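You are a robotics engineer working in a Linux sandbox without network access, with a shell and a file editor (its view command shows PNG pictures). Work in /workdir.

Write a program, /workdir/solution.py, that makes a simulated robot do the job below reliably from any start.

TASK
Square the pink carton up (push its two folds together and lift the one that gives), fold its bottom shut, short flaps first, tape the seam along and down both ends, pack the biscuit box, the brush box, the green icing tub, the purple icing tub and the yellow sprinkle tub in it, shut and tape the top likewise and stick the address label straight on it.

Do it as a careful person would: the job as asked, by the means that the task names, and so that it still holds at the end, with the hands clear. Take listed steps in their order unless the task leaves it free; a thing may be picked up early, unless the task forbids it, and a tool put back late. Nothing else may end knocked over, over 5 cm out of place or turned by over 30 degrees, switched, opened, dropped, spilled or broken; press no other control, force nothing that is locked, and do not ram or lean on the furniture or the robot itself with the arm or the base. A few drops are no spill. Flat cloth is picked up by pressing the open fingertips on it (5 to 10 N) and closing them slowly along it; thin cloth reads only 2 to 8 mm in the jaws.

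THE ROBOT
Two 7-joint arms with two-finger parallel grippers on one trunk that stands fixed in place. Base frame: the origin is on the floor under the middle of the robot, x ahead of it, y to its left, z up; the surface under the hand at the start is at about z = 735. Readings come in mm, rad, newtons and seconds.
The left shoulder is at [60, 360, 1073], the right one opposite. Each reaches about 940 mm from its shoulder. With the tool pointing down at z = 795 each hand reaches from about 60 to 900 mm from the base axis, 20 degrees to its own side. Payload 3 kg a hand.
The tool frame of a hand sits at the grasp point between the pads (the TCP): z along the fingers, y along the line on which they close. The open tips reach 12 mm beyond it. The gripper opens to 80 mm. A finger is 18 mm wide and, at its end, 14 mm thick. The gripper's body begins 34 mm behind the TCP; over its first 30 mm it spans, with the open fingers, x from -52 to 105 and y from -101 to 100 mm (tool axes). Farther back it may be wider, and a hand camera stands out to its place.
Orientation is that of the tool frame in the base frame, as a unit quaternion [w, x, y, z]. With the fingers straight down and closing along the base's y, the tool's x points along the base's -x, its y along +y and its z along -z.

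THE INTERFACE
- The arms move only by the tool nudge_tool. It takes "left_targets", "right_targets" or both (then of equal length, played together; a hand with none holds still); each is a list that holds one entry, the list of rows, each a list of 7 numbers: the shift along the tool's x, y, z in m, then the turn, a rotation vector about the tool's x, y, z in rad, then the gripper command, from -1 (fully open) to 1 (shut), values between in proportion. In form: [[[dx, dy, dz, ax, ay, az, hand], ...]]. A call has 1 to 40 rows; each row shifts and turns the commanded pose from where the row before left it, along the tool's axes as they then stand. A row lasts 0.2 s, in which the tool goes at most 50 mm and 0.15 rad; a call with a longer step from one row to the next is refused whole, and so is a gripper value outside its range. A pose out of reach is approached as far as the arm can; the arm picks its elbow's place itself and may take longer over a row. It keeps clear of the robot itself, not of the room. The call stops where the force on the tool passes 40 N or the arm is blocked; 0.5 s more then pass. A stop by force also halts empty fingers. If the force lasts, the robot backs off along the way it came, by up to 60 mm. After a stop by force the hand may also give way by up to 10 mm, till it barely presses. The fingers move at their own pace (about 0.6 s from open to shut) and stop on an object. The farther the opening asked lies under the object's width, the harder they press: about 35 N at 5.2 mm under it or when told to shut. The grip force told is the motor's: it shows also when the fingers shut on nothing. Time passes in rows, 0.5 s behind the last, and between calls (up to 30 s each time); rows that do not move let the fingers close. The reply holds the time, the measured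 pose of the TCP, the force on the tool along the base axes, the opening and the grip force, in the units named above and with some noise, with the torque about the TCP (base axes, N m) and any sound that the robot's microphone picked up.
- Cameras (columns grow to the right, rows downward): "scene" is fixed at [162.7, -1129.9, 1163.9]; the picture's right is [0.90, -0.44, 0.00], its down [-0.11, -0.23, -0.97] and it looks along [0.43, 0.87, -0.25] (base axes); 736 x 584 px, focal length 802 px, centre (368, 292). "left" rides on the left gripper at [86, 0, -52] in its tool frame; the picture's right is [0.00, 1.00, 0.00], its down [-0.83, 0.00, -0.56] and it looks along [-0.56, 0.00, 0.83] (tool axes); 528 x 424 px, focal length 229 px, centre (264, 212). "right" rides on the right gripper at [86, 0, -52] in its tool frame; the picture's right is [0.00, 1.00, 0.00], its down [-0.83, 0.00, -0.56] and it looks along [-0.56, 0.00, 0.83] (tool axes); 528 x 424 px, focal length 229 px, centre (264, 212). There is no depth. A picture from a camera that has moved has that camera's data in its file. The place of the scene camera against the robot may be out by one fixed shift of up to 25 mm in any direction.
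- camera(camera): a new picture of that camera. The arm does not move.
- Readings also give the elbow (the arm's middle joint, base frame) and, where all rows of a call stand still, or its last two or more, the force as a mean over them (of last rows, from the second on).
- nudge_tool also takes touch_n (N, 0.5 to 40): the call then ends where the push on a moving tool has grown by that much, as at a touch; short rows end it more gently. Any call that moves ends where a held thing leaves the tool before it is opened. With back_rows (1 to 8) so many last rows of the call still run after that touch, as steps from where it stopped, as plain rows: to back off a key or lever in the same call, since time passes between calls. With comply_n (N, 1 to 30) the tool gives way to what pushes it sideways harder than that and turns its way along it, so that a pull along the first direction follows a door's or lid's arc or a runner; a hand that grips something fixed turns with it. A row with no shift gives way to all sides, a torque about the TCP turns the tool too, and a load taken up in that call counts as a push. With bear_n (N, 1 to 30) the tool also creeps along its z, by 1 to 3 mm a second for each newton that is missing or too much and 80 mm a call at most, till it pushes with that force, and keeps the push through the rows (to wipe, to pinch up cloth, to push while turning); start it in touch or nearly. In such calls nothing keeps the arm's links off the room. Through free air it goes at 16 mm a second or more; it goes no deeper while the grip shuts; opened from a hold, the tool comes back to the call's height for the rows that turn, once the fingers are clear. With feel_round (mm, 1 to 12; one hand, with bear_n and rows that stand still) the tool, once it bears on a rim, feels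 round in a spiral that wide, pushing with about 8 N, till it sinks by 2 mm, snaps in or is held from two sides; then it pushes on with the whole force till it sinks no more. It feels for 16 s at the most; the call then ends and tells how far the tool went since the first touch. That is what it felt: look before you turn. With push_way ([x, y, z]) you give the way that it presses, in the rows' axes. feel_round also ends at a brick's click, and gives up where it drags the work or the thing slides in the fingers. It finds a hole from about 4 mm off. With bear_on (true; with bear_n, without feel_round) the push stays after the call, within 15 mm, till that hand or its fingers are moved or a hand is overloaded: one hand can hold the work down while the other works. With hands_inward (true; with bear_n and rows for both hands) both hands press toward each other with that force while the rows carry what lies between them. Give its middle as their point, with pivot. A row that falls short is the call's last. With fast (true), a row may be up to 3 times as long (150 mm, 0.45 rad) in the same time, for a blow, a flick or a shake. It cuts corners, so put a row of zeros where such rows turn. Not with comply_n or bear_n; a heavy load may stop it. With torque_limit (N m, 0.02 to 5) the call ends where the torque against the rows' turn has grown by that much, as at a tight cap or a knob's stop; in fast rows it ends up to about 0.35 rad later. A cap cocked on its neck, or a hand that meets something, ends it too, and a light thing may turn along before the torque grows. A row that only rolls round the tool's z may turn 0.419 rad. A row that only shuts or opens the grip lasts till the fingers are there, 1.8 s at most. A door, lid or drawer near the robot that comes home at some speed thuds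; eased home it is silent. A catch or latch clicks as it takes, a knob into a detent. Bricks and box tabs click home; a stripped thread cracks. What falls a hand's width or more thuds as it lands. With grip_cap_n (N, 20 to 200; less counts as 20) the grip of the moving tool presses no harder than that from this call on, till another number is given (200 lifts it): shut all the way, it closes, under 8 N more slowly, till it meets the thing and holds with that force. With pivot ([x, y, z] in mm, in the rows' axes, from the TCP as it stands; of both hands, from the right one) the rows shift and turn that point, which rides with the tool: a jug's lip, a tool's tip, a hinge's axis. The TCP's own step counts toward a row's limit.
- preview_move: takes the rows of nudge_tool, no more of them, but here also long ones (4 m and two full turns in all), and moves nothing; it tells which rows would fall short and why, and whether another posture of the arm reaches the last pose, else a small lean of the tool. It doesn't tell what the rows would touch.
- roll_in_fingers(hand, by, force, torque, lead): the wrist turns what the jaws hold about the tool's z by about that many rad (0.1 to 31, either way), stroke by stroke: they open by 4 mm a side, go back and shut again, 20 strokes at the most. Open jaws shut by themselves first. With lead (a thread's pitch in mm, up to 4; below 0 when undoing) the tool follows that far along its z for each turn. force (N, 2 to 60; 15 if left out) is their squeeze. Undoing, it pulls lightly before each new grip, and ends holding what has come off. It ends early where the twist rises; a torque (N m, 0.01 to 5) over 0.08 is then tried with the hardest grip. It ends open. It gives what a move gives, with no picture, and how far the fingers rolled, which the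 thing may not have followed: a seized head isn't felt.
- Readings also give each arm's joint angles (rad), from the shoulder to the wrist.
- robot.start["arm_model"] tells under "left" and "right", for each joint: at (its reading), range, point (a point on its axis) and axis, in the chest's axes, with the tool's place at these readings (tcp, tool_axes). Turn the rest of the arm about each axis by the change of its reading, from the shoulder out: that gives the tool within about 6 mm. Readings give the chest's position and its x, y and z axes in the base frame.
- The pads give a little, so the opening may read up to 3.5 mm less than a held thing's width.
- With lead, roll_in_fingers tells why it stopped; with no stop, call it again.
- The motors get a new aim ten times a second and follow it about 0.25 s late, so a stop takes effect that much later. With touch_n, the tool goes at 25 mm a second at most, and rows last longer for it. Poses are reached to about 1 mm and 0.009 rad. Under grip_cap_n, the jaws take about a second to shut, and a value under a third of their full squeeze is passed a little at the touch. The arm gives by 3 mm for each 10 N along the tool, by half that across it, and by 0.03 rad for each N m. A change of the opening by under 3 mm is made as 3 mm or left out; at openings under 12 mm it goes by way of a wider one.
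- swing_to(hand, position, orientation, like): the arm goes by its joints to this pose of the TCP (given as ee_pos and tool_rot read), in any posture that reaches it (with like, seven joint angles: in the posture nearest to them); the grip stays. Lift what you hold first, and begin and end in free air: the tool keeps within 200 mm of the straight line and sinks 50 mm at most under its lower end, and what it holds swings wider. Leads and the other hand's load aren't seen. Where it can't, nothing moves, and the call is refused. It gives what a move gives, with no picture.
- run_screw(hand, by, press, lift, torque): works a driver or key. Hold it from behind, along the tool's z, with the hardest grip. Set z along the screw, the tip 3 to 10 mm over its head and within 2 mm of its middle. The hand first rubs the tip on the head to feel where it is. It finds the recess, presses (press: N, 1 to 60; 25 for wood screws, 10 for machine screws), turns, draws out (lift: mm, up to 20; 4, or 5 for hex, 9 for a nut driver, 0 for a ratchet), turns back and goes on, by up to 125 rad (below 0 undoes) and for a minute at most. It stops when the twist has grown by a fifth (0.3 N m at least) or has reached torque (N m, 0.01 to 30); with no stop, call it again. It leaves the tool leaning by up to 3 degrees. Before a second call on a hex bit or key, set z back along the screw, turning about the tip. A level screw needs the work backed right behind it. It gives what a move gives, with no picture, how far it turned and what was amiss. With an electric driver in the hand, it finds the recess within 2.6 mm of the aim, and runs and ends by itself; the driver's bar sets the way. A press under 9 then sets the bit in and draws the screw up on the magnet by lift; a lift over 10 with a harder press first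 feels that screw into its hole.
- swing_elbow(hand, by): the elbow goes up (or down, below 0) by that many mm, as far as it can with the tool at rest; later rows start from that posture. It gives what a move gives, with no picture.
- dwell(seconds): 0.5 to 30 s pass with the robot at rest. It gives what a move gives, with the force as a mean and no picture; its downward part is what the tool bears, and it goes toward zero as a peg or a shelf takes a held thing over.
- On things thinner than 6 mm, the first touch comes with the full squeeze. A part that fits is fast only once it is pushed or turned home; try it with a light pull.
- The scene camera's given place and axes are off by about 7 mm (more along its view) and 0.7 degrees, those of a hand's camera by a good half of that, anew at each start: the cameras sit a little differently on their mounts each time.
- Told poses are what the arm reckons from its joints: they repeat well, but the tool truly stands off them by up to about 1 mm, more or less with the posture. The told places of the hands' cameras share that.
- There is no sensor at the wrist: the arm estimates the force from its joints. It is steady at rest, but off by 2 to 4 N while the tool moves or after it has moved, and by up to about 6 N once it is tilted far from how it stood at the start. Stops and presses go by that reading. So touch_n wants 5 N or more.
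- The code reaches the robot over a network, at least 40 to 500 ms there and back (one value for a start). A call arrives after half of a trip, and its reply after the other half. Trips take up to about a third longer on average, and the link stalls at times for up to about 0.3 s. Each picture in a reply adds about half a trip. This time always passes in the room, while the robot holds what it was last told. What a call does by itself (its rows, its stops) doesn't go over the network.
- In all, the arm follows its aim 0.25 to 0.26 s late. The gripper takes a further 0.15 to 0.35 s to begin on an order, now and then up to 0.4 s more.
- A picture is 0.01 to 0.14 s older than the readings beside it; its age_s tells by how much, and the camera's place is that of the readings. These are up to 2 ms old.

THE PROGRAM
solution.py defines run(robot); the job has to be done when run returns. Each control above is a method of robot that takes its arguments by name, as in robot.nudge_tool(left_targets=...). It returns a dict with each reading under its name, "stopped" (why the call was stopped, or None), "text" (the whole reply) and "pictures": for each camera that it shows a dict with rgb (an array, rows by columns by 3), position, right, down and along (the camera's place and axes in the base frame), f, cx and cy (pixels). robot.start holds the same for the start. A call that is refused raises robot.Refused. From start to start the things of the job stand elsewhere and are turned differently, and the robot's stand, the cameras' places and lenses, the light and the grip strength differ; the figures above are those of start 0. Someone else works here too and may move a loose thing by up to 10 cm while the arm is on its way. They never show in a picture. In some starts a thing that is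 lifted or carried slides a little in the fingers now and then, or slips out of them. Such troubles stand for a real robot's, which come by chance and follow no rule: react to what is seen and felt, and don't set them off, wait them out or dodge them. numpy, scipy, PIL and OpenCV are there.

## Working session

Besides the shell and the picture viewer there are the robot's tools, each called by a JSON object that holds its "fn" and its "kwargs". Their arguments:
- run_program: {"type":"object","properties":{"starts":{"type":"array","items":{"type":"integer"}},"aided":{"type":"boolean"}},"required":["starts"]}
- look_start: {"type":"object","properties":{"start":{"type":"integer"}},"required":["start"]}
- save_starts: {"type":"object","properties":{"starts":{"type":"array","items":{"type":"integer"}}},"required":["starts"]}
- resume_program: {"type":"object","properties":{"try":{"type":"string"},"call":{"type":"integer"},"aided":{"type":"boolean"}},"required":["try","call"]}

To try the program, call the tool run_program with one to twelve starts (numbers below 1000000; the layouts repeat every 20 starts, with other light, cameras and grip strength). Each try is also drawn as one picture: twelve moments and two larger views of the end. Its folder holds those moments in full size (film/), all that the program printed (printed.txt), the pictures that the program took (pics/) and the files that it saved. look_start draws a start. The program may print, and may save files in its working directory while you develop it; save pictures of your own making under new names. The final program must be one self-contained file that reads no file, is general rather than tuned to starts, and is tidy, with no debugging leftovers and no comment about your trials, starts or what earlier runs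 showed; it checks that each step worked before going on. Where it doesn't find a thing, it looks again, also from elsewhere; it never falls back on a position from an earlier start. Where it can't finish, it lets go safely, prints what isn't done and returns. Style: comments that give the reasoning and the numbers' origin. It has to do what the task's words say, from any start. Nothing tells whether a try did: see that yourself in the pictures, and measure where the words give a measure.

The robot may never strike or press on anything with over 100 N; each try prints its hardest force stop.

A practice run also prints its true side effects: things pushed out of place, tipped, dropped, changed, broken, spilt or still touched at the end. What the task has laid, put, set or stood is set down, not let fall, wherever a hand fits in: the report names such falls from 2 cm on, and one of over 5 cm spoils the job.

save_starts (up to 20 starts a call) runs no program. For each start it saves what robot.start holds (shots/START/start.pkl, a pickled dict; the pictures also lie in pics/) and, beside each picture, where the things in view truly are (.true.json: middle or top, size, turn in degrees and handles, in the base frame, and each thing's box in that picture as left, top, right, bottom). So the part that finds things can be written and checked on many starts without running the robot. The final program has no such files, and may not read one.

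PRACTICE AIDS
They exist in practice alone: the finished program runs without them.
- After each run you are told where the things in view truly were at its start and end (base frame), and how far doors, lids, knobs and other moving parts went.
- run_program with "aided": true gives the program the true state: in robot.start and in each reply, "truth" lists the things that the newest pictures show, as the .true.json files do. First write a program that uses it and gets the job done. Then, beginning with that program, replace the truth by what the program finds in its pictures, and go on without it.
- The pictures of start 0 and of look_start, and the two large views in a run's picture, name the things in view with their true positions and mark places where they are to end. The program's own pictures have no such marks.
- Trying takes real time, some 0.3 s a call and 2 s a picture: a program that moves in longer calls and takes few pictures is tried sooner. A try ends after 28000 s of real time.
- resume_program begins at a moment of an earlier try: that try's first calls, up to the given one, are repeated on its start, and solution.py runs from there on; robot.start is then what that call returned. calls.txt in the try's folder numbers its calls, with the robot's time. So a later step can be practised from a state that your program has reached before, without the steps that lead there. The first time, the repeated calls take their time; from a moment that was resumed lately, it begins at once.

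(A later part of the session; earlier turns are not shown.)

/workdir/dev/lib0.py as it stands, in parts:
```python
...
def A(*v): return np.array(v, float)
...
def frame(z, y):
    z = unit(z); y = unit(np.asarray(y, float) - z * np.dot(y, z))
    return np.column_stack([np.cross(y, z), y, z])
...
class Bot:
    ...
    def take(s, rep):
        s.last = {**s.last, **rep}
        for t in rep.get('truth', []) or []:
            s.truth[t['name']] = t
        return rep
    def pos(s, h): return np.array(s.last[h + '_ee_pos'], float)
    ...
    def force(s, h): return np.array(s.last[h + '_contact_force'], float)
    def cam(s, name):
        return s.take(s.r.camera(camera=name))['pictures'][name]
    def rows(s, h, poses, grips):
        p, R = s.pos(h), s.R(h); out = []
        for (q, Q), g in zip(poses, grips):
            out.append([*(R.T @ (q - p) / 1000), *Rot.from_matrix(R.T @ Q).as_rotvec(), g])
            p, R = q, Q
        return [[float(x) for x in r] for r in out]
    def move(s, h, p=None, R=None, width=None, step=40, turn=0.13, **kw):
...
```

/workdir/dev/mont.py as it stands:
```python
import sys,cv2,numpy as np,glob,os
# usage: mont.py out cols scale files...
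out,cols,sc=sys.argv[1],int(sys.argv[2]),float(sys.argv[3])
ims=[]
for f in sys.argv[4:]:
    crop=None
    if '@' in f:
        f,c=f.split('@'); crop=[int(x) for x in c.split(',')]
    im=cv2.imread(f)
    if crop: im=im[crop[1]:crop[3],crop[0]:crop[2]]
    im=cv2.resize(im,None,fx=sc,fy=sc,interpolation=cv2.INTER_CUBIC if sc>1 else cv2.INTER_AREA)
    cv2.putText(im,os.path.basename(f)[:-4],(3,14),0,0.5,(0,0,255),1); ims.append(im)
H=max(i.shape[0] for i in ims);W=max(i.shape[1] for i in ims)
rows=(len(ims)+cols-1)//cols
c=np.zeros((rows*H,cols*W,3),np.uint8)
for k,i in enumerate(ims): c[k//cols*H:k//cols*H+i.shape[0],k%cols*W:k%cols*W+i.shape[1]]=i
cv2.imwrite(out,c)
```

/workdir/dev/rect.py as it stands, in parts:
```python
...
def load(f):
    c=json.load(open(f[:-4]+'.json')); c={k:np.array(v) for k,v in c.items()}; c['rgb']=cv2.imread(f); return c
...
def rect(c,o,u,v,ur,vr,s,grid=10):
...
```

```bash
cd /workdir && P=runs/003_start0/pics; ls $P; python3 dev/mont.py v/a.png 3 1.1 $(ls $P/*right.png | tail -n +2); for f in $(ls $P/*right.json | tail -n +2); do cat $f; echo; done
```

```text
000_left.json
000_left.png
000_right.json
000_right.png
000_scene.json
000_scene.png
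003_right.json
003_right.png
006_right.json
006_right.png
008_right.json
008_right.png
011_right.json
011_right.png
015_right.json
015_right.png
017_right.json
017_right.png
{"position": [717.4, -391.5, 943.4], "right": [-0.0044, 1.0, -0.0033], "down": [0.9826, 0.0049, 0.1857], "along": [0.1857, -0.0025, -0.9826], "f": 229.4, "cx": 264.0, "cy": 212.0, "age_s": 0.098}
{"position": [711.1, -389.4, 947.5], "right": [-0.0045, 1.0, -0.0012], "down": [0.99, 0.0047, 0.1412], "along": [0.1412, -0.0005, -0.99], "f": 229.4, "cx": 264.0, "cy": 212.0, "age_s": 0.099}
{"position": [559.2, -399.4, 960.9], "right": [0.0017, 1.0, -0.0031], "down": [1.0, -0.0017, 0.0037], "along": [0.0037, -0.003, -1.0], "f": 229.4, "cx": 264.0, "cy": 212.0, "age_s": 0.088}
{"position": [690.0, -396.1, 897.0], "right": [0.0016, 1.0, 0.0006], "down": [1.0, -0.0016, -0.0028], "along": [-0.0028, 0.0006, -1.0], "f": 229.4, "cx": 264.0, "cy": 212.0, "age_s": 0.083}
{"position": [778.3, -298.9, 859.0], "right": [0.9994, -0.0202, -0.0304], "down": [0.0071, -0.7099, 0.7043], "along": [-0.0358, -0.7041, -0.7092], "f": 229.4, "cx": 264.0, "cy": 212.0, "age_s": 0.08}
{"position": [739.6, -299.4, 869.3], "right": [0.9716, 0.1613, 0.173], "down": [0.004, -0.7426, 0.6698], "along": [0.2365, -0.6501, -0.7221], "f": 229.4, "cx": 264.0, "cy": 212.0, "age_s": 0.101}
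```

View /workdir/v/a.png

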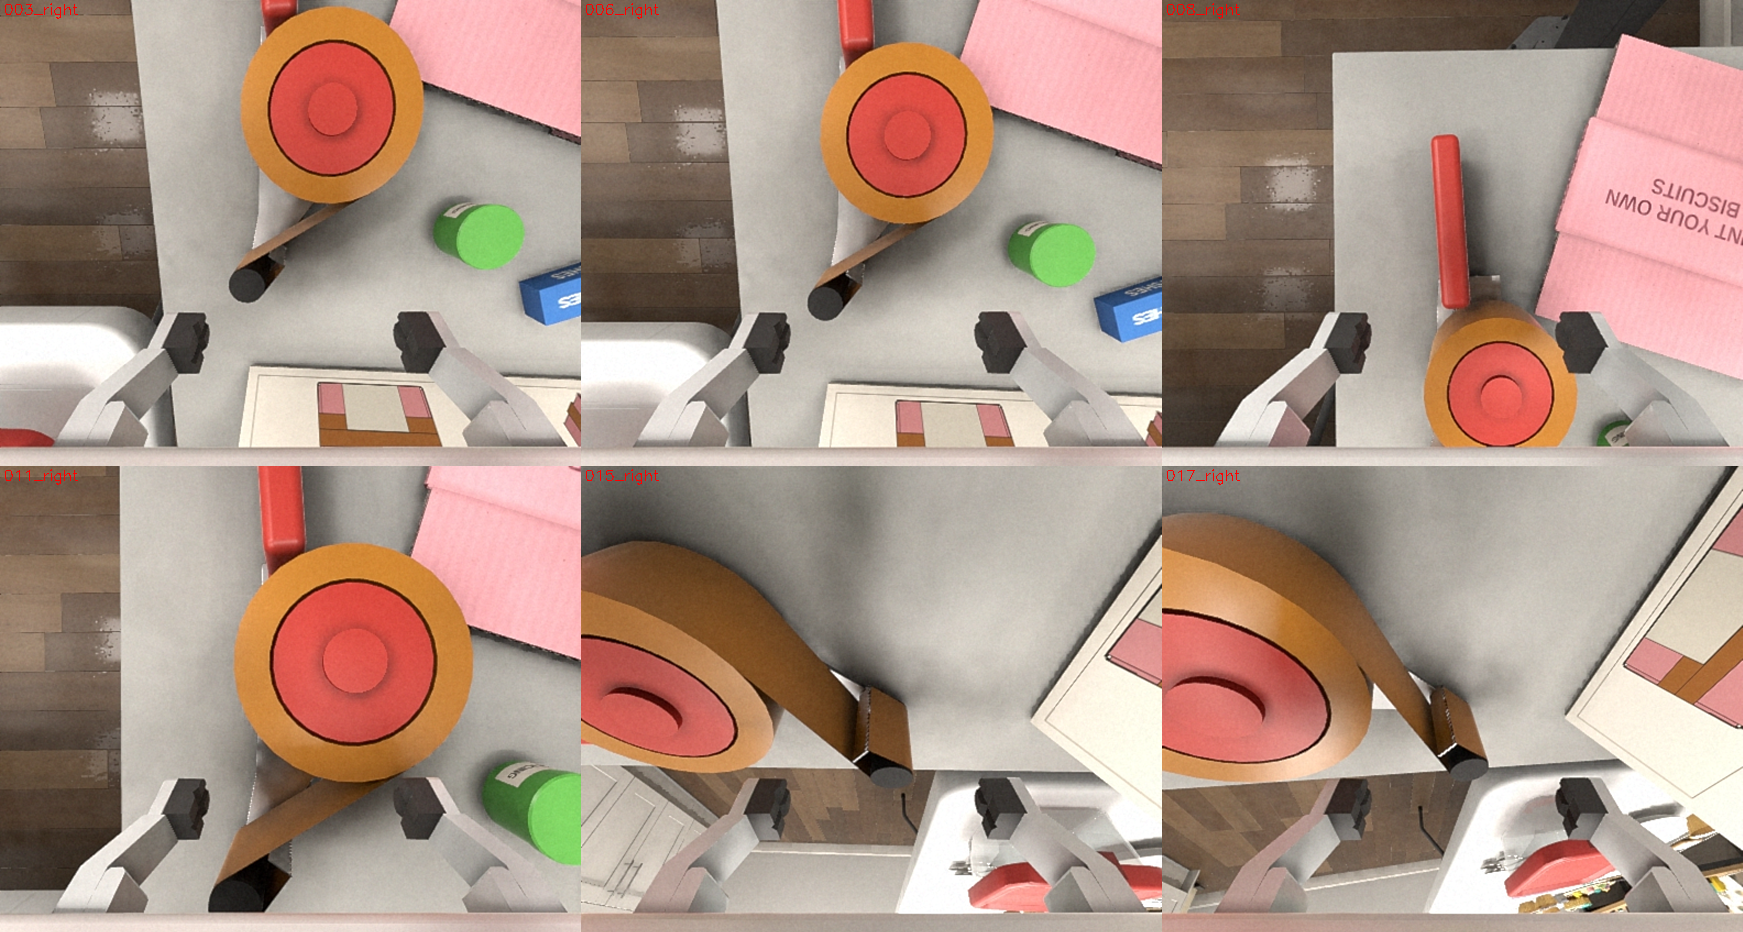

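```bash
cd /workdir && python3 -c "
import sys; sys.path.insert(0,'dev')
from rect import *
P='runs/003_start0/pics/'
a=rect(load(P+'006_right.png'),[0,0,789],[1,0,0],[0,1,0],[590,810],[-440,-300],6)
b=rect(load(P+'008_right.png'),[0,0,779],[1,0,0],[0,1,0],[470,690],[-440,-370],6)
cv2.imwrite('v/a.png',np.vstack([a,b]))
"
```

```text
(no output)
```

View /workdir/v/a.png

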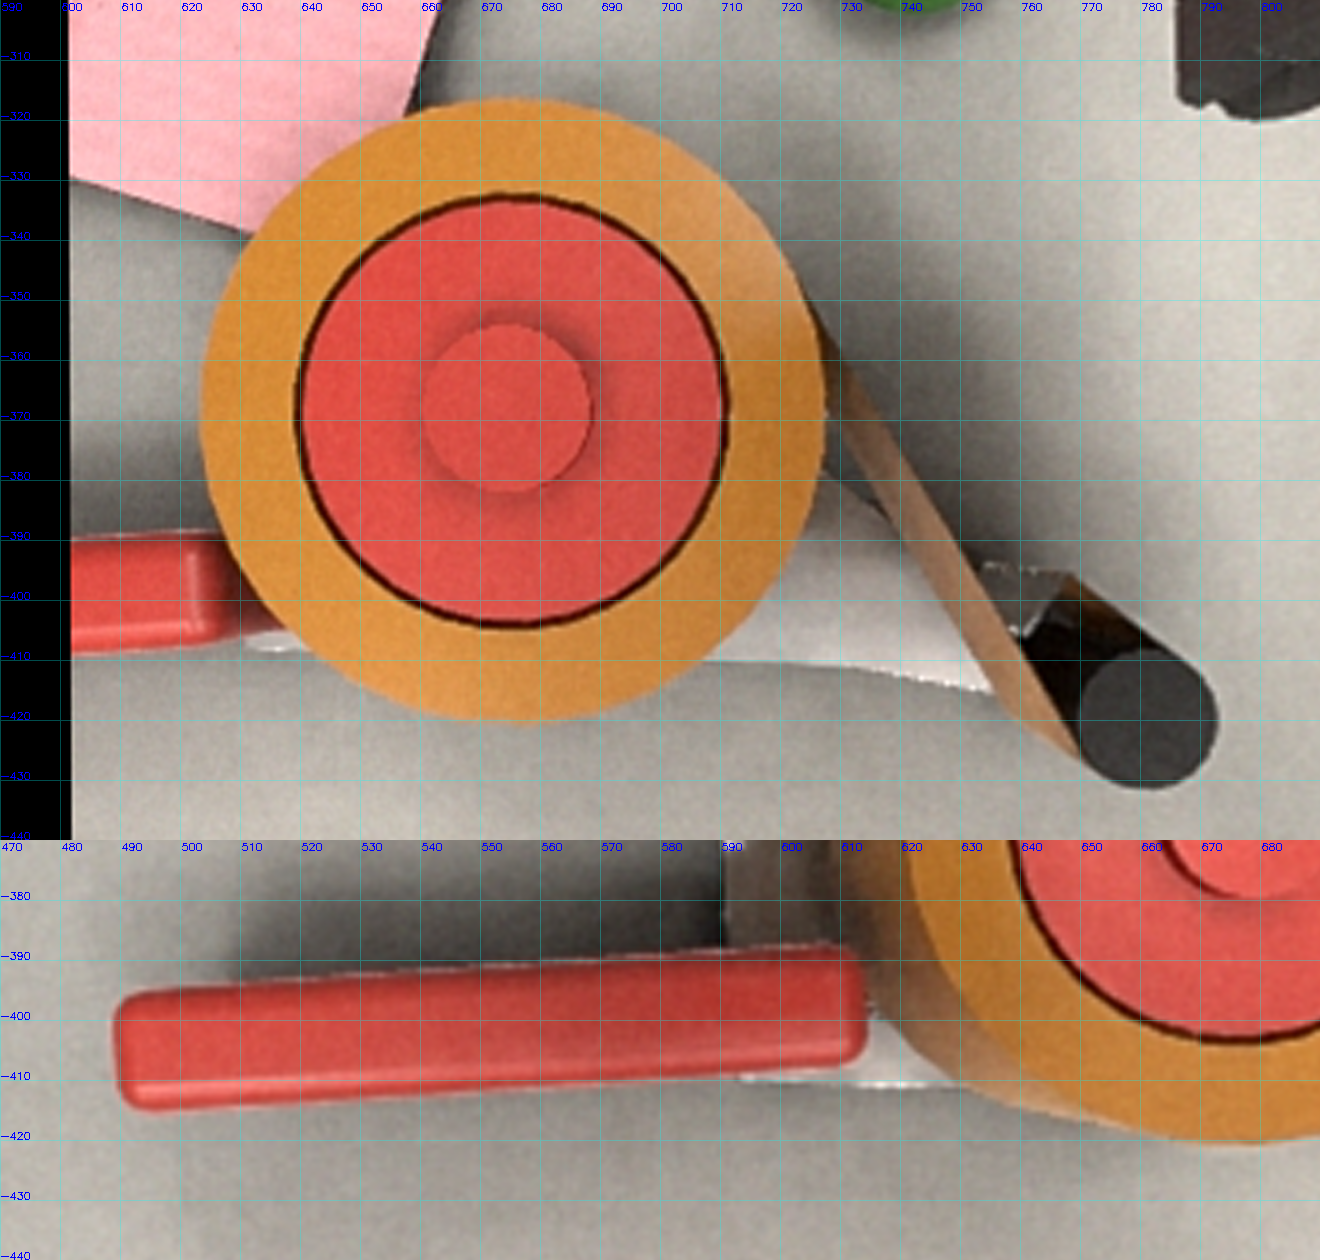

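```bash
cd /workdir && cat >> dev/lib0.py <<'EOF'

def interp(p0, R0, p1, R1, n):
    rv = Rot.from_matrix(R0.T @ R1).as_rotvec()
    return [(p0 + (p1 - p0) * k / n, R0 @ Rot.from_rotvec(rv * k / n).as_matrix()) for k in range(1, n + 1)]
def path(b, paths, step=40, turn=0.13, **kw):
    """paths: hand -> list of (p,R[,width]); equal lengths"""
    out = {h: [] for h in paths}; gr = {h: [] for h in paths}
    cur = {h: (b.pos(h), b.R(h)) for h in paths}
    for k in range(len(next(iter(paths.values())))):
        n = 1
        for h, w in paths.items():
            p, R = np.asarray(w[k][0], float), w[k][1]
            n = max(n, int(np.ceil(np.linalg.norm(p - cur[h][0]) / step)), int(np.ceil(Rot.from_matrix(cur[h][1].T @ R).magnitude() / turn)))
        for h, w in paths.items():
            p, R = np.asarray(w[k][0], float), w[k][1]
            if len(w[k]) > 2: b.grip[h] = 1 - w[k][2] / 40
            out[h] += interp(*cur[h], p, R, n); gr[h] += [b.grip[h]] * n; cur[h] = (p, R)
    for i in range(0, len(out[h]), 40):
        rep = b.take(b.r.nudge_tool(**{h + '_targets': [b.rows(h, out[h][i:i + 40], gr[h][i:i + 40])] for h in paths}, **kw))
        if rep['stopped']: print('STOPPED', rep['stopped']); break
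    return rep
def st(b, tag=''):
    snd = {k: v for k, v in b.last.items() if 'sound' in k or 'heard' in k}
    print(f"{tag} t={b.last['t']} L{b.pos('left')} F{b.force('left')} w{b.last['left_grip_width']} | R{b.pos('right')} F{b.force('right')} w{b.last['right_grip_width']} g{b.last['right_grip_force']}", snd)
def angles(b, cam='scene'):
    b.truth = {}
    b.cam(cam)
    print('   ', ' '.join(f"{''.join(w[0] for w in n.split()[2:])}={t['now']:.0f}" for n, t in sorted(b.truth.items()) if 'now' in t and n.startswith('pink')),
          [(t['centre'], t['yaw'], t['tilt']) for n, t in b.truth.items() if n == 'pink carton'])
EOF
cat > dev/e3.py <<'EOF'
def run(robot):
    b = Bot(robot)
    c = b.truth['pink carton']; o = A(*c['centre'][:2], 0); a = np.radians(c['yaw'])
    u = A(np.cos(a), np.sin(a), 0); v = np.cross(Z, u)
    Rc = frame(-Z, -u)
    P = lambda uu, z, vv=0: o + u * uu + v * vv + Z * z
    path(b, {'left': [(P(-135, 850), Rc, 0), (P(-135, 760), Rc)], 'right': [(P(285, 850), Rc, 0), (P(285, 760), Rc)]})
    st(b)
    for h in ('left', 'right'):
        rep = b.move(h, b.pos(h) - Z * 20, step=2, touch_n=6); st(b, rep['stopped'])
    # chaining under load
    b.move('right', b.pos('right') - Z * 3); st(b, 'pressed')
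    for k in range(3):
        b.take(robot.nudge_tool(right_targets=[[[0,0,0,0,0,0,1]]*3])); st(b, 'zero rows')
    zt = 748.5
    path(b, {'left': [(P(-135, zt), Rc)], 'right': [(P(285, zt), Rc)]}); st(b)
    path(b, {'left': [(P(-120, zt), Rc)], 'right': [(P(274, zt), Rc)]}, step=5); st(b); angles(b)
    for uu in (272, 270, 268, 266, 264):
        path(b, {'right': [(P(uu, zt), Rc)]}, step=1); st(b, uu); angles(b)
    b.cam('right'); b.cam('left')
EOF
cat dev/lib0.py dev/e3.py > solution.py
```

```text
(no output)
```

{"fn": "run_program", "kwargs": {"starts": [18], "aided": true}}

```text
start 18: the program ran to its end; ended at 21 s after 22 calls; force stops 3, the hardest at 46 N; side effects: parcel right is still touched; parcel label feed is still touched; picture: runs/004_start18/film.png
truly, at the start (base frame, mm): pink carton middle [507.0, -26.0, 737.0], turned -92.0 degrees; biscuit box middle [736.0, 146.0, 752.0], turned 76.0 degrees; pink carton inside top [462.0, -25.0, 813.0], turned -92.0 degrees; brush box middle [713.0, -104.0, 745.0], turned -96.0 degrees; green icing tub middle [726.0, -247.0, 753.0], turned -1.0 degrees; purple icing tub middle [403.0, 214.0, 753.0], turned -36.0 degrees; yellow sprinkle tub middle [437.0, 345.0, 753.0], turned -63.0 degrees; address label middle [551.0, 240.0, 810.0], turned -113.0 degrees; red tape gun middle [560.0, -368.0, 764.0], turned 6.0 degrees; pink carton back top flap middle [590.0, -180.0, 746.0], turned to 0.0 degrees (shut 90.0, open 0.0); label feeder middle [575.0, 230.0, 772.0], turned -113.0 degrees; pink carton back wall middle [501.0, -176.0, 746.0], turned to 178.0 degrees (shut 90.0, open 0.0); pink carton right wall middle [500.0, -207.0, 739.0], turned to 2.0 degrees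 (shut 90.0, open 0.0); pink carton right bottom flap middle [415.0, -203.0, 739.0], turned to -0.0 degrees (shut 90.0, open 0.0); pink carton back bottom flap middle [412.0, -173.0, 746.0], turned to 0.0 degrees (shut 90.0, open 0.0); pink carton front top flap middle [596.0, -30.0, 737.0], turned to 0.0 degrees (shut 90.0, open 0.0)
truly, at the end (base frame, mm): pink carton middle [508.0, -22.0, 737.0], turned -93.0 degrees; biscuit box middle [736.0, 146.0, 752.0], turned 76.0 degrees; brush box middle [713.0, -104.0, 745.0], turned -96.0 degrees; green icing tub middle [726.0, -247.0, 753.0], turned -1.0 degrees; pink carton right wall middle [500.0, -202.0, 739.0], turned to 2.0 degrees (shut 90.0, open 0.0); pink carton left wall middle [509.0, 8.0, 743.0], turned to 2.0 degrees (shut 90.0, open 0.0); red tape gun middle [560.0, -368.0, 764.0], turned 6.0 degrees; pink carton back wall middle [501.0, -171.0, 746.0], turned to 178.0 degrees (shut 90.0, open 0.0); pink carton right top flap middle [584.0, -205.0, 739.0], turned to -0.0 degrees (shut 90.0, open 0.0); pink carton right bottom flap middle [415.0, -198.0, 739.0], turned to -0.0 degrees (shut 90.0, open 0.0); pink carton left top flap middle [594.0, 5.0, 743.0], turned to 0.0 degrees (shut 90.0, open 0.0); pink carton left bottom flap middle [424.0, 12.0, 743.0], turned to 0.0 degrees (shut 90.0, open 0.0); label feeder middle [575.0, 230.0, 772.0], turned -113.0 degrees; pink carton back top flap middle [590.0, -175.0, 746.0], turned to 0.0 degrees (shut 90.0, open 0.0); pink carton back bottom flap middle [412.0, -168.0, 746.0], turned to 0.0 degrees (shut 90.0, open 0.0); pink carton front top flap middle [596.0, -26.0, 737.0], turned to 0.0 degrees (shut 90.0, open 0.0)
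truly, parts that move: pink carton back top flap turns from 90 (shut) to 0 (open) degrees: 0 at the start, 0 to 0 on the way, 0 at the end; pink carton back wall turns from 90 (shut) to 0 (open) degrees: 178 at the start, 178 to 178 on the way, 178 at the end; pink carton right wall turns from 90 (shut) to 0 (open) degrees: 2 at the start, 2 to 2 on the way, 2 at the end; pink carton right bottom flap turns from 90 (shut) to 0 (open) degrees: -0 at the start, -0 to -0 on the way, -0 at the end; pink carton back bottom flap turns from 90 (shut) to 0 (open) degrees: 0 at the start, 0 to 0 on the way, 0 at the end; pink carton front top flap turns from 90 (shut) to 0 (open) degrees: 0 at the start, 0 to 0 on the way, 0 at the end; pink carton left wall turns from 90 (shut) to 0 (open) degrees: 2 at the start, 2 to 2 on the way, 2 at the end; pink carton left bottom flap turns from 90 (shut) to 0 (open) degrees: 0 at the start, 0 to 0 on the way, 0 at the end
 w1.8 | R[ 497.3 -311.7  774. ] F[ 0.7  0.6 -1.5] w0.0 g31.1 {}
stopped in row 1 (left hand): the force on the tool changed by as much as was asked; the commanded pose now lies on the row's line, as far along as the tool got t=3.5 L[511.4 107.2 776.3] F[-0.3  0.3 -0.4] w0.0 | R[ 496.6 -311.   774.8] F[-0.2  0.4 -0.1] w0.0 g31.0 {}
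None t=6.1 L[511.5 107.2 776.3] F[ 0.3  0.2 -1. ] w0.0 | R[ 497.1 -310.9  755.3] F[-1.3  2.2  0.8] w0.0 g31.0 {}
pressed t=6.9 L[511.5 107.2 776.4] F[ 0.4  0.1 -1.1] w0.0 | R[ 496.9 -311.1  751.7] F[-0.5  1.7 -0.5] w0.0 g30.7 {}
zero rows t=8.1 L[511.5 107.2 776.3] F[ 0.4  0.3 -1.1] w0.0 | R[ 496.9 -311.1  751.8] F[-0.5  1.7 -0.6] w0.0 g30.8 {}
zero rows t=9.3 L[511.5 107.2 776.3] F[ 0.5  0.3 -1. ] w0.0 | R[ 496.9 -311.1  751.8] F[-0.5  1.7 -0.4] w0.0 g31.1 {}
zero rows t=10.5 L[511.5 107.2 776.3] F[ 0.4  0.1 -1. ] w0.0 | R[ 496.9 -311.1  751.8] F[-0.5  1.7 -0.5] w0.0 g31.4 {}
STOPPED stopped in row 1 (left hand): the force on the tool passed its limit at 42 N (the readings are from after the stop); the commanded pose is now the measured one
 t=11.5 L[513.2 108.3 774.6] F[ 0.6 -1.1  1. ] w0.0 | R[ 497.5 -311.   750.5] F[ 0.1  3.1 -0.9] w0.0 g31.1 {}
STOPPED stopped in row 5 (left hand): the force on the tool passed its limit at 46 N (the readings are from after the stop); the commanded pose is now the measured one
 t=13.0 L[515.3 107.2 771.3] F[-0.3 -0.3  2.7] w0.0 | R[ 497.7 -305.6  748.9] F[-0.1  1.3 -1.1] w0.0 g30.8 {}
    bw=178 lbf=0 ltf=0 lw=2 rbf=-0 rw=2 [([507.0, -26.0, 737.0], -92.0, 0)]
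272 t=15.4 L[515.3 107.4 771.8] F[ 0.3 -0.3  1.1] w0.0 | R[ 496.6 -297.5  749.1] F[ 0.5 -0.1 -1. ] w0.0 g30.6 {}
    bw=178 lbf=0 ltf=0 lw=2 rbf=-0 rw=2 [([507.0, -26.0, 737.0], -92.0, 0)]
270 t=16.7 L[515.3 107.2 771.8] F[ 0.  -0.7  1.6] w0.0 | R[ 497.9 -295.6  749.2] F[-0.5  0.1 -2.1] w0.0 g31.0 {}
    bw=178 lbf=0 ltf=0 lw=2 rbf=-0 rw=2 [([507.0, -26.0, 737.0], -92.0, 0)]
268 t=17.9 L[515.3 107.3 771.8] F[ 0.2 -0.3  1.2] w0.0 | R[ 498.  -294.2  748.1] F[ 0.  -0.9 -1.7] w0.0 g31.6 {}
    bw=178 lbf=0 ltf=0 lw=2 rbf=-0 rw=2 [([507.0, -26.0, 737.0], -92.0, 0)]
266 t=19.2 L[515.2 107.3 771.8] F[-0.2 -0.4  2.3] w0.0 | R[ 497.8 -291.7  748.3] F[-0.4 -0.2 -0.6] w0.0 g31.1 {}
    btf=0 bw=178 lbf=0 ltf=0 lw=2 rbf=-0 rw=2 [([507.0, -24.0, 737.0], -92.0, 0)]
264 t=20.4 L[515.3 107.3 771.8] F[ 0.2 -0.5  1.1] w0.0 | R[ 497.1 -289.5  748.4] F[-0.8  0.3  0. ] w0.0 g30.5 {}
    bw=178 lbf=0 ltf=0 lw=2 rbf=-0 rw=2 [([508.0, -22.0, 737.0], -93.0, 0)]
```

```bash
cd /workdir && cat > dev/maps.py <<'EOF'
import sys; sys.path.insert(0,'dev')
from rect import *
def things(i):
    seen={}
    for c in ['scene','right','left']:
        for t in json.load(open(f'shots/{i}/pics/000_{c}.true.json'))['things']: seen[t['name']]=t
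    return seen
if __name__=='__main__':
  ims=[]
  for i in range(20):
    out=np.zeros((2,),np.uint8)
    L=rect(load(f'shots/{i}/pics/000_left.png'),[0,0,738],[0,-1,0],[1,0,0],[-650,650],[150,1000],0.33,0)
    R=rect(load(f'shots/{i}/pics/000_right.png'),[0,0,738],[0,-1,0],[1,0,0],[-650,650],[150,1000],0.33,0)
    S=rect(load(f'shots/{i}/pics/000_scene.png'),[0,0,738],[0,-1,0],[1,0,0],[-650,650],[150,1000],0.33,0)
    im=S.copy(); h=im.shape[1]//2
    mL=L.sum(2)>0; mR=R.sum(2)>0
    mL[:,h-20:]=False; mR[:,:h-20]=False
    for m in (mL,mR): m[:70]=False
    im[mL]=L[mL]; im[mR]=R[mR]
    px=lambda x,y:(int((650-y)*0.33),int((1000-x)*0.33))
    for n,t in things(i).items():
        if 'centre' in t and 'size' in t:
            a=np.radians(t['yaw']); u=np.array([np.cos(a),np.sin(a)]); v=np.array([-u[1],u[0]])
            pts=[px(*(np.array(t['centre'][:2])+u*t['size'][0]/2*s1+v*t['size'][1]/2*s2)) for s1,s2 in [(1,1),(1,-1),(-1,-1),(-1,1)]]
            cv2.polylines(im,[np.array(pts)],True,(255,255,0),1)
    cv2.line(im,px(500,-20),px(500,20),(0,0,255)); cv2.line(im,px(480,0),px(520,0),(0,0,255))
    cv2.putText(im,str(i),(5,20),0,0.7,(0,0,255),2); ims.append(im)
  cv2.imwrite('v/a.png',np.vstack([np.hstack(ims[j*4:j*4+4]) for j in range(5)]))
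EOF
python3 dev/maps.py
```

```text
(no output)
```

View /workdir/v/a.png

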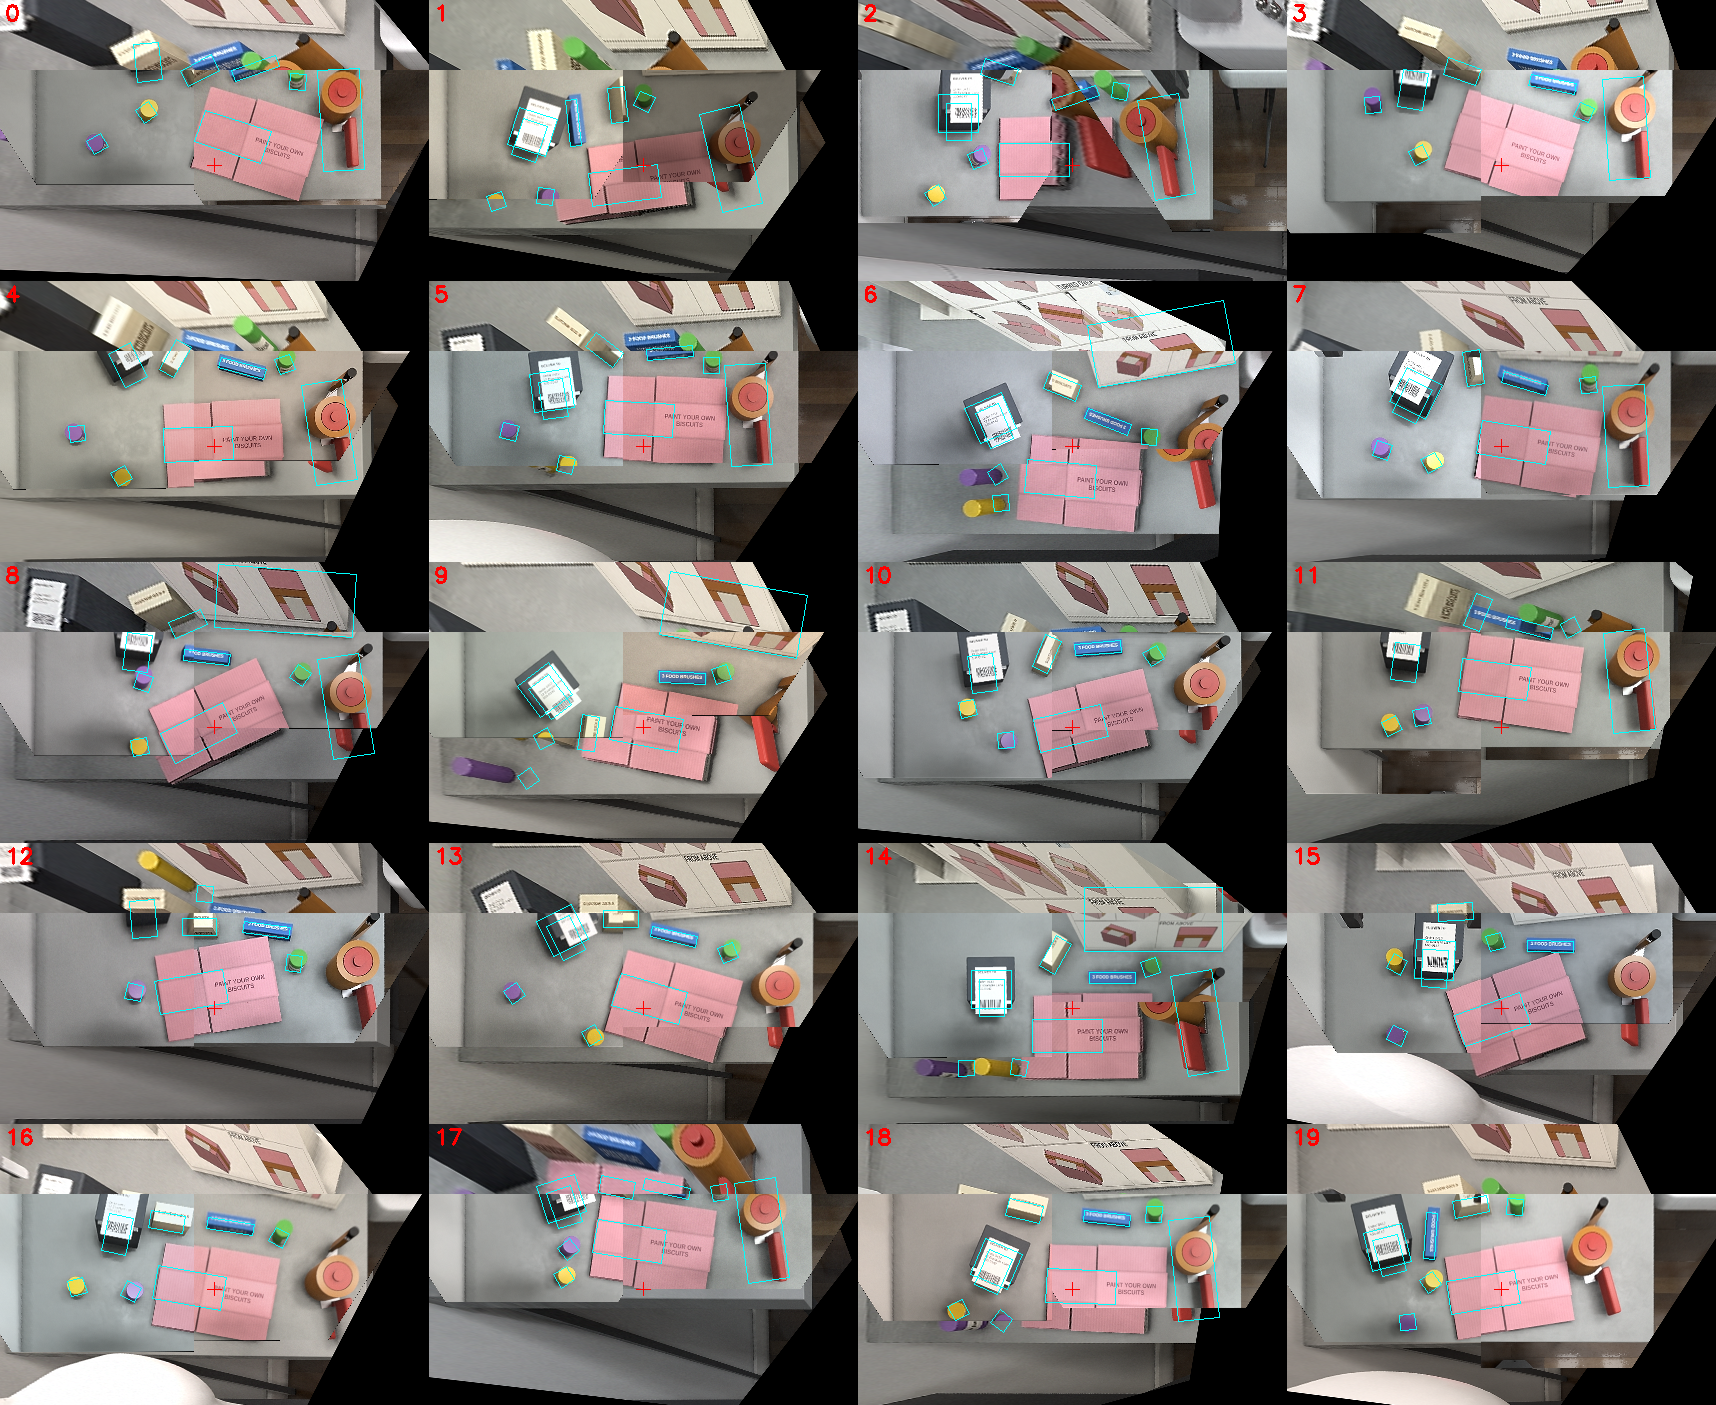

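```bash
cd /workdir && cat > dev/e3.py <<'EOF'
def run(robot):
    b = Bot(robot)
    c = b.truth['pink carton']; o = A(*c['centre'][:2], 0); a = np.radians(c['yaw'])
    u = A(np.cos(a), np.sin(a), 0); v = np.cross(Z, u)
    RL = frame(-Z, -v); RR = frame(-Z, v)     # cameras outward
    print(RL, RR)
    P = lambda uu, z, vv=0: o + u * uu + v * vv + Z * z
    path(b, {'left': [(P(-135, 850), RL, 0), (P(-135, 756), RL)], 'right': [(P(285, 850), RR, 0), (P(285, 756), RR)]})
    st(b)
    for h in ('left', 'right'):
        rep = b.move(h, b.pos(h) - Z * 20, step=2, touch_n=6); st(b, rep['stopped'])
    b.move('right', b.pos('right') - Z * 3); st(b, 'pressed')
    for k in range(3):
        b.take(robot.nudge_tool(right_targets=[[[0,0,0,0,0,0,1]]*3])); st(b, 'zero rows')
    b.take(robot.nudge_tool(right_targets=[[[0,0,-0.005,0,0,0,1]]])); st(b, 'up 5')
    zt = 748.5
    path(b, {'left': [(P(-135, zt), RL)], 'right': [(P(285, zt), RR)]}); st(b)
    path(b, {'left': [(P(-116, zt), RL)], 'right': [(P(270, zt), RR)]}, step=5); st(b); angles(b)
    for k in range(8):
        b.take(robot.nudge_tool(right_targets=[[[-0.002,0,0,0,0,0,1]]+[[0,0,0,0,0,0,1]]*2])); st(b, k); angles(b)
    b.cam('right'); b.cam('left')
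EOF
cat dev/lib0.py dev/e3.py > solution.py; cat > dev/last.sh <<'EOF'
#!/bin/bash
d=$(ls -d /workdir/runs/*/ | tail -1); echo $d; cut -c1-${1:-260} $d/printed.txt
EOF
chmod +x dev/last.sh
```

```text
(no output)
```

{"fn": "run_program", "kwargs": {"starts": [4], "aided": true}}

```text
start 4: the program ran to its end; ended at 28 s after 29 calls; force stops 0; side effects: none; picture: runs/005_start4/film.png
truly, at the start (base frame, mm): pink carton middle [505.0, 48.0, 737.0], turned -88.0 degrees; biscuit box middle [765.0, 119.0, 752.0], turned -30.0 degrees; pink carton inside top [460.0, 46.0, 813.0], turned -88.0 degrees; brush box middle [735.0, -85.0, 745.0], turned -105.0 degrees; green icing tub middle [747.0, -213.0, 753.0], turned -69.0 degrees; purple icing tub middle [537.0, 416.0, 753.0], turned -84.0 degrees; yellow sprinkle tub middle [409.0, 281.0, 753.0], turned -60.0 degrees; address label middle [744.0, 262.0, 810.0], turned -62.0 degrees; pink carton back top flap middle [600.0, -98.0, 746.0], turned to 0.0 degrees (shut 90.0, open 0.0); pink carton right top flap middle [597.0, -128.0, 739.0], turned to -0.0 degrees (shut 90.0, open 0.0); pink carton back wall middle [511.0, -102.0, 746.0], turned to 178.0 degrees (shut 90.0, open 0.0); pink carton right wall middle [513.0, -132.0, 739.0], turned to 2.0 degrees (shut 90.0, open 0.0); pink carton back bottom flap middle [423.0, -106.0, 746.0], turned to 0.0 degrees (shut 90.0, open 0.0); pink carton right bottom flap middle [428.0, -136.0, 739.0], turned to -0.0 degrees (shut 90.0, open 0.0); pink carton front top flap middle [594.0, 52.0, 737.0], turned to 0.0 degrees (shut 90.0, open 0.0); red tape gun middle [541.0, -348.0, 764.0], turned 9.0 degrees
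truly, at the end (base frame, mm): pink carton inside top [460.0, 46.0, 813.0], turned -88.0 degrees; brush box middle [735.0, -85.0, 745.0], turned -105.0 degrees; green icing tub middle [747.0, -213.0, 753.0], turned -69.0 degrees; yellow sprinkle tub middle [409.0, 281.0, 753.0], turned -60.0 degrees; pink carton left wall middle [504.0, 78.0, 743.0], turned to 2.0 degrees (shut 90.0, open 0.0); pink carton right wall middle [513.0, -132.0, 739.0], turned to 2.0 degrees (shut 90.0, open 0.0); red tape gun middle [541.0, -348.0, 764.0], turned 9.0 degrees; pink carton left bottom flap middle [419.0, 74.0, 743.0], turned to 0.0 degrees (shut 90.0, open 0.0); pink carton left top flap middle [588.0, 82.0, 743.0], turned to 0.0 degrees (shut 90.0, open 0.0); pink carton right bottom flap middle [428.0, -136.0, 739.0], turned to -0.0 degrees (shut 90.0, open 0.0); pink carton back wall middle [511.0, -102.0, 746.0], turned to 178.0 degrees (shut 90.0, open 0.0); pink carton right top flap middle [597.0, -128.0, 739.0], turned to -0.0 degrees (shut 90.0, open 0.0); pink carton front bottom flap middle [416.0, 44.0, 737.0], turned to 0.0 degrees (shut 90.0, open 0.0); pink carton back bottom flap middle [423.0, -106.0, 746.0], turned to 0.0 degrees (shut 90.0, open 0.0); pink carton back top flap middle [600.0, -98.0, 746.0], turned to 0.0 degrees (shut 90.0, open 0.0); label feeder middle [767.0, 274.0, 772.0], turned -62.0 degrees
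truly, parts that move: pink carton back top flap turns from 90 (shut) to 0 (open) degrees: 0 at the start, 0 to 0 on the way, 0 at the end; pink carton right top flap turns from 90 (shut) to 0 (open) degrees: -0 at the start, -0 to -0 on the way, -0 at the end; pink carton back wall turns from 90 (shut) to 0 (open) degrees: 178 at the start, 178 to 178 on the way, 178 at the end; pink carton right wall turns from 90 (shut) to 0 (open) degrees: 2 at the start, 2 to 2 on the way, 2 at the end; pink carton back bottom flap turns from 90 (shut) to 0 (open) degrees: 0 at the start, 0 to 0 on the way, 0 at the end; pink carton right bottom flap turns from 90 (shut) to 0 (open) degrees: -0 at the start, -0 to -0 on the way, -0 at the end; pink carton front top flap turns from 90 (shut) to 0 (open) degrees: 0 at the start, 0 to 0 on the way, 0 at the end; pink carton left wall turns from 90 (shut) to 0 (open) degrees: 2 at the start, 2 to 2 on the way, 2 at the end
.1 -0.4  1. ] w0.0 | R[ 515.3 -237.   747.6] F[ 0.4 -1.2  1.8] w0.0 g18.4 {}
pressed t=8.4 L[500.4 182.7 747.7] F[-0.2 -0.4  1.1] w0.0 | R[ 515.4 -237.   747.4] F[-2.3 -1.8 10.1] w0.0 g18.5 {}
zero rows t=9.7 L[500.4 182.7 747.7] F[-0.3 -0.2  1.1] w0.0 | R[ 515.4 -237.   747.4] F[-2.3 -2.   9.6] w0.0 g18.8 {}
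zero rows t=11.0 L[500.4 182.7 747.7] F[-0.1 -0.4  1. ] w0.0 | R[ 515.4 -237.   747.4] F[-2.3 -2.   9.7] w0.0 g19.2 {}
zero rows t=12.2 L[500.4 182.7 747.7] F[-0.2 -0.3  1. ] w0.0 | R[ 515.4 -237.   747.4] F[-2.3 -2.   9.6] w0.0 g18.6 {}
up 5 t=13.1 L[500.6 182.6 747.7] F[-0.4 -0.4  1. ] w0.0 | R[ 515.4 -237.2  749.8] F[ 0.3 -2.   3.3] w0.0 g18.8 {}
 t=14.0 L[500.9 182.7 748.8] F[-0.1  0.1 -1. ] w0.0 | R[ 514.1 -236.4  748.3] F[-0.5 -0.1  2.9] w0.0 g18.6 {}
 t=15.4 L[500.1 164.2 748.6] F[-0.1  1.7 -1.3] w0.0 | R[ 514.8 -222.2  748.2] F[-0.4 -0.2  1.7] w0.0 g19.0 {}
    bw=178 lbf=0 ltf=0 lw=2 rbf=-0 rtf=-0 rw=2 [([505.0, 48.0, 737.0], -88.0, 0)]
0 t=16.9 L[499.9 164.2 748.5] F[ 0.   1.8 -0.6] w0.0 | R[ 515.4 -224.4  748.4] F[1.6 0.2 1.3] w0.0 g19.1 {}
    bw=178 lbf=0 ltf=0 lw=2 rbf=-0 rtf=-0 rw=2 [([505.0, 48.0, 737.0], -88.0, 0)]
1 t=18.4 L[499.9 164.3 748.5] F[-0.1  1.8 -0.8] w0.0 | R[ 515.2 -226.2  748.1] F[ 0.8 -0.7  1.9] w0.0 g18.9 {}
    bw=178 lbf=0 ltf=0 lw=2 rbf=-0 rtf=-0 rw=2 [([505.0, 48.0, 737.0], -88.0, 0)]
2 t=19.9 L[499.9 164.2 748.5] F[-0.3  1.8 -0.5] w0.0 | R[ 514.9 -227.9  748.4] F[-0.2 -1.   1.1] w0.0 g19.1 {}
    bw=178 lbf=0 ltf=0 lw=2 rbf=-0 rtf=-0 rw=2 [([505.0, 48.0, 737.0], -88.0, 0)]
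3 t=21.4 L[499.9 164.2 748.5] F[-0.3  1.7 -0.5] w0.0 | R[ 514.9 -230.5  748.2] F[1.3 0.9 0.4] w0.0 g18.6 {}
    bw=178 lbf=0 ltf=0 lw=2 rbf=-0 rtf=-0 rw=2 [([505.0, 48.0, 737.0], -88.0, 0)]
4 t=22.9 L[499.9 164.3 748.5] F[-0.4  1.8 -0.7] w0.0 | R[ 515.  -232.   748.3] F[ 2.  -0.6 -0.1] w0.0 g18.6 {}
    bw=178 lbf=0 ltf=0 lw=2 rbf=-0 rtf=-0 rw=2 [([505.0, 48.0, 737.0], -88.0, 0)]
5 t=24.5 L[499.9 164.2 748.5] F[-0.1  1.7 -0.7] w0.0 | R[ 515.  -234.3  748.2] F[1.7 0.2 0.6] w0.0 g19.0 {}
    bw=178 lbf=0 ltf=0 lw=2 rbf=-0 rtf=-0 rw=2 [([505.0, 48.0, 737.0], -88.0, 0)]
6 t=26.0 L[499.9 164.3 748.5] F[-0.1  1.7 -0.8] w0.0 | R[ 515.2 -236.   747.9] F[ 0.9 -0.8  1.1] w0.0 g18.8 {}
    bw=178 lbf=0 ltf=0 lw=2 rbf=-0 rtf=-0 rw=2 [([505.0, 48.0, 737.0], -88.0, 0)]
7 t=27.5 L[499.9 164.2 748.5] F[-0.2  1.7 -0.7] w0.0 | R[ 515.1 -238.1  748. ] F[ 1.2 -0.3  0.9] w0.0 g18.7 {}
    bw=178 lbf=0 ltf=0 lw=2 rbf=-0 rtf=-0 rw=2 [([505.0, 48.0, 737.0], -88.0, 0)]
```

```bash
cd /workdir && cat > dev/lib0.py <<'EOF'
import numpy as np, cv2, time, json
from scipy.spatial.transform import Rotation as Rot

def A(*v): return np.array(v, float)
def unit(v):
    v = np.asarray(v, float); return v / np.linalg.norm(v)
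def rot(axis, deg): return Rot.from_rotvec(unit(axis) * np.radians(deg)).as_matrix()
X, Y, Z = np.eye(3)
DOWN = np.diag([-1., 1., -1.])
def frame(z, x):
    z = unit(z); x = unit(np.asarray(x, float) - z * np.dot(x, z))
    return np.column_stack([x, np.cross(z, x), z])
def quat(R):
    x, y, z, w = Rot.from_matrix(R).as_quat(); return [float(w), float(x), float(y), float(z)]
def unquat(q): return Rot.from_quat([q[1], q[2], q[3], q[0]]).as_matrix()
def sind(a): return np.sin(np.radians(a))
def cosd(a): return np.cos(np.radians(a))
np.set_printoptions(precision=1, suppress=True, linewidth=200)
HANDS = ('left', 'right')
def interp(p0, R0, p1, R1, n):
    rv = Rot.from_matrix(R0.T @ R1).as_rotvec()
    return [(p0 + (p1 - p0) * k / n, R0 @ Rot.from_rotvec(rv * k / n).as_matrix()) for k in range(1, n + 1)]

class Bot:
    def __init__(s, robot):
        s.r = robot; s.last = {}; s.truth = {}
        s.take(robot.start)
        s.grip = {h: 1.0 if s.last[h + '_grip_force'] > 5 else 1 - s.last[h + '_grip_width'] / 40 for h in HANDS}
        s.cmd = {h: (s.pos(h), s.R(h)) for h in HANDS}
    def take(s, rep):
        s.last = {**s.last, **rep}
        for t in rep.get('truth', []) or []:
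            s.truth[t['name']] = t
        for l in rep['text'].split('\n'):
            if not any(l.startswith(k) for k in ('t:', 'left_', 'right_', 'chest', 'left joints', 'right joints')): print('   >>', l[:300])
        return rep
    def pos(s, h): return np.array(s.last[h + '_ee_pos'], float)
    def R(s, h): return unquat(s.last[h + '_tool_rot'])
    def force(s, h): return np.array(s.last[h + '_contact_force'], float)
    def cam(s, name): return s.take(s.r.camera(camera=name))['pictures'][name]
    def sync(s, h): s.cmd[h] = (s.pos(h), s.R(h))
    def path(s, paths, step=40, turn=0.13, still=0, **kw):
        """paths: hand -> list of (p,R[,width]); equal lengths"""
        out = {h: [] for h in paths}; cur = dict(s.cmd); grip = dict(s.grip)
        for k in range(len(next(iter(paths.values())))):
            n = 1; to = {}
            for h, w in paths.items():
                p = cur[h][0] if w[k][0] is None else np.asarray(w[k][0], float)
                R = cur[h][1] if w[k][1] is None else w[k][1]
                to[h] = (p, R)
                n = max(n, int(np.ceil(np.linalg.norm(p - cur[h][0]) / step - 1e-6)), int(np.ceil(Rot.from_matrix(cur[h][1].T @ R).magnitude() / turn - 1e-6)))
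            for h, w in paths.items():
                if len(w[k]) > 2: grip[h] = 1 - w[k][2] / 40
                out[h] += [(*q, grip[h]) for q in interp(*cur[h], *to[h], n)]; cur[h] = to[h]
        for h in paths: out[h] += [out[h][-1]] * still
        for i in range(0, len(out[h]), 40):
            args = {}
            for h in paths:
                p, R = s.cmd[h]; rows = []
                for q, Q, g in out[h][i:i + 40]:
                    rows.append([float(x) for x in (*(R.T @ (q - p) / 1000), *Rot.from_matrix(R.T @ Q).as_rotvec(), g)]); p, R = q, Q
                args[h + '_targets'] = [rows]; s.cmd[h] = (p, R); s.grip[h] = g
            rep = s.take(s.r.nudge_tool(**args, **kw))
            if rep['stopped'] or 'short' in rep['text'] or 'bear_n' in kw or 'comply_n' in kw:
                for h in paths: s.sync(h)
            if rep['stopped']: break
        return rep
    def move(s, h, p=None, R=None, width=None, **kw):
        return s.path({h: [(p, R) if width is None else (p, R, width)]}, **kw)
    def by(s, h, d, **kw): return s.move(h, s.cmd[h][0] + d, **kw)
    def jaws(s, h, width, **kw): return s.move(h, width=width, **kw)
    def swing(s, h, p, R, like=None):
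        kw = {} if like is None else {'like': [float(x) for x in like]}
        rep = s.take(s.r.swing_to(hand=h, position=[float(x) for x in p], orientation=quat(R), **kw))
        s.sync(h); return rep
    def dwell(s, t): return s.take(s.r.dwell(seconds=t))

def st(b, tag=''):
    f = lambda h: f"{h[0].upper()}{b.pos(h)} F{b.force(h)} w{b.last[h+'_grip_width']} g{b.last[h+'_grip_force']:.0f}"
    print(f"{tag} t={b.last['t']} {f('left')} | {f('right')}")
SEEN = {}
def angles(b, *cams):
    b.truth = {}
    for c in cams or ('scene',): b.cam(c)
    SEEN.update(b.truth)
    print('   ', ' '.join(f"{''.join(w[0] for w in n.split()[2:])}={t['now']:.0f}" for n, t in sorted(b.truth.items()) if 'now' in t and n.startswith('pink')),
          [(t['centre'], t['yaw'], t['tilt']) for n, t in b.truth.items() if n == 'pink carton'])
def joints(b, h): print(h, np.round(b.last[h + '_joint angles'], 2).tolist(), b.last[h + '_elbow'])
CAM_P = A(86, 0, -52)
CAM_AX = np.column_stack([A(0, 1, 0), unit([-0.8265, 0, -0.563]), unit([-0.563, 0, 0.8265])])
def cam_pose(eye, target, right):
    al = unit(np.asarray(target, float) - eye); r = unit(np.asarray(right, float) - al * np.dot(right, al))
    R = np.column_stack([r, np.cross(al, r), al]) @ CAM_AX.T
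    return np.asarray(eye, float) - R @ CAM_P, R
EOF
cat > dev/e3.py <<'EOF'
def run(robot):
    b = Bot(robot)
    c = b.truth['pink carton']; o = A(*c['centre'][:2], 0); a = np.radians(c['yaw'])
    u = A(np.cos(a), np.sin(a), 0); v = np.cross(Z, u)
    RL = frame(-Z, -u); RR = frame(-Z, u)     # cameras outward
    P = lambda uu, z, vv=0: o + u * uu + v * vv + Z * z
    zt = 748.7
    b.path({'left': [(P(-135, 880), RL, 0), (P(-135, 770), RL)], 'right': [(P(275, 880), RR, 0), (P(275, 770), RR)]})
    b.path({'left': [(P(-135, zt), RL)], 'right': [(P(275, zt), RR)]}, step=10); st(b)
    b.path({'left': [(P(-116, zt), RL)], 'right': [(P(268, zt), RR)]}, step=5); st(b); angles(b)
    for k in range(7):
        b.by('right', -u * 2, still=2); st(b, k); angles(b)
    b.cam('right'); b.cam('left')
EOF
cat dev/lib0.py dev/e3.py > solution.py
```

```text
(no output)
```

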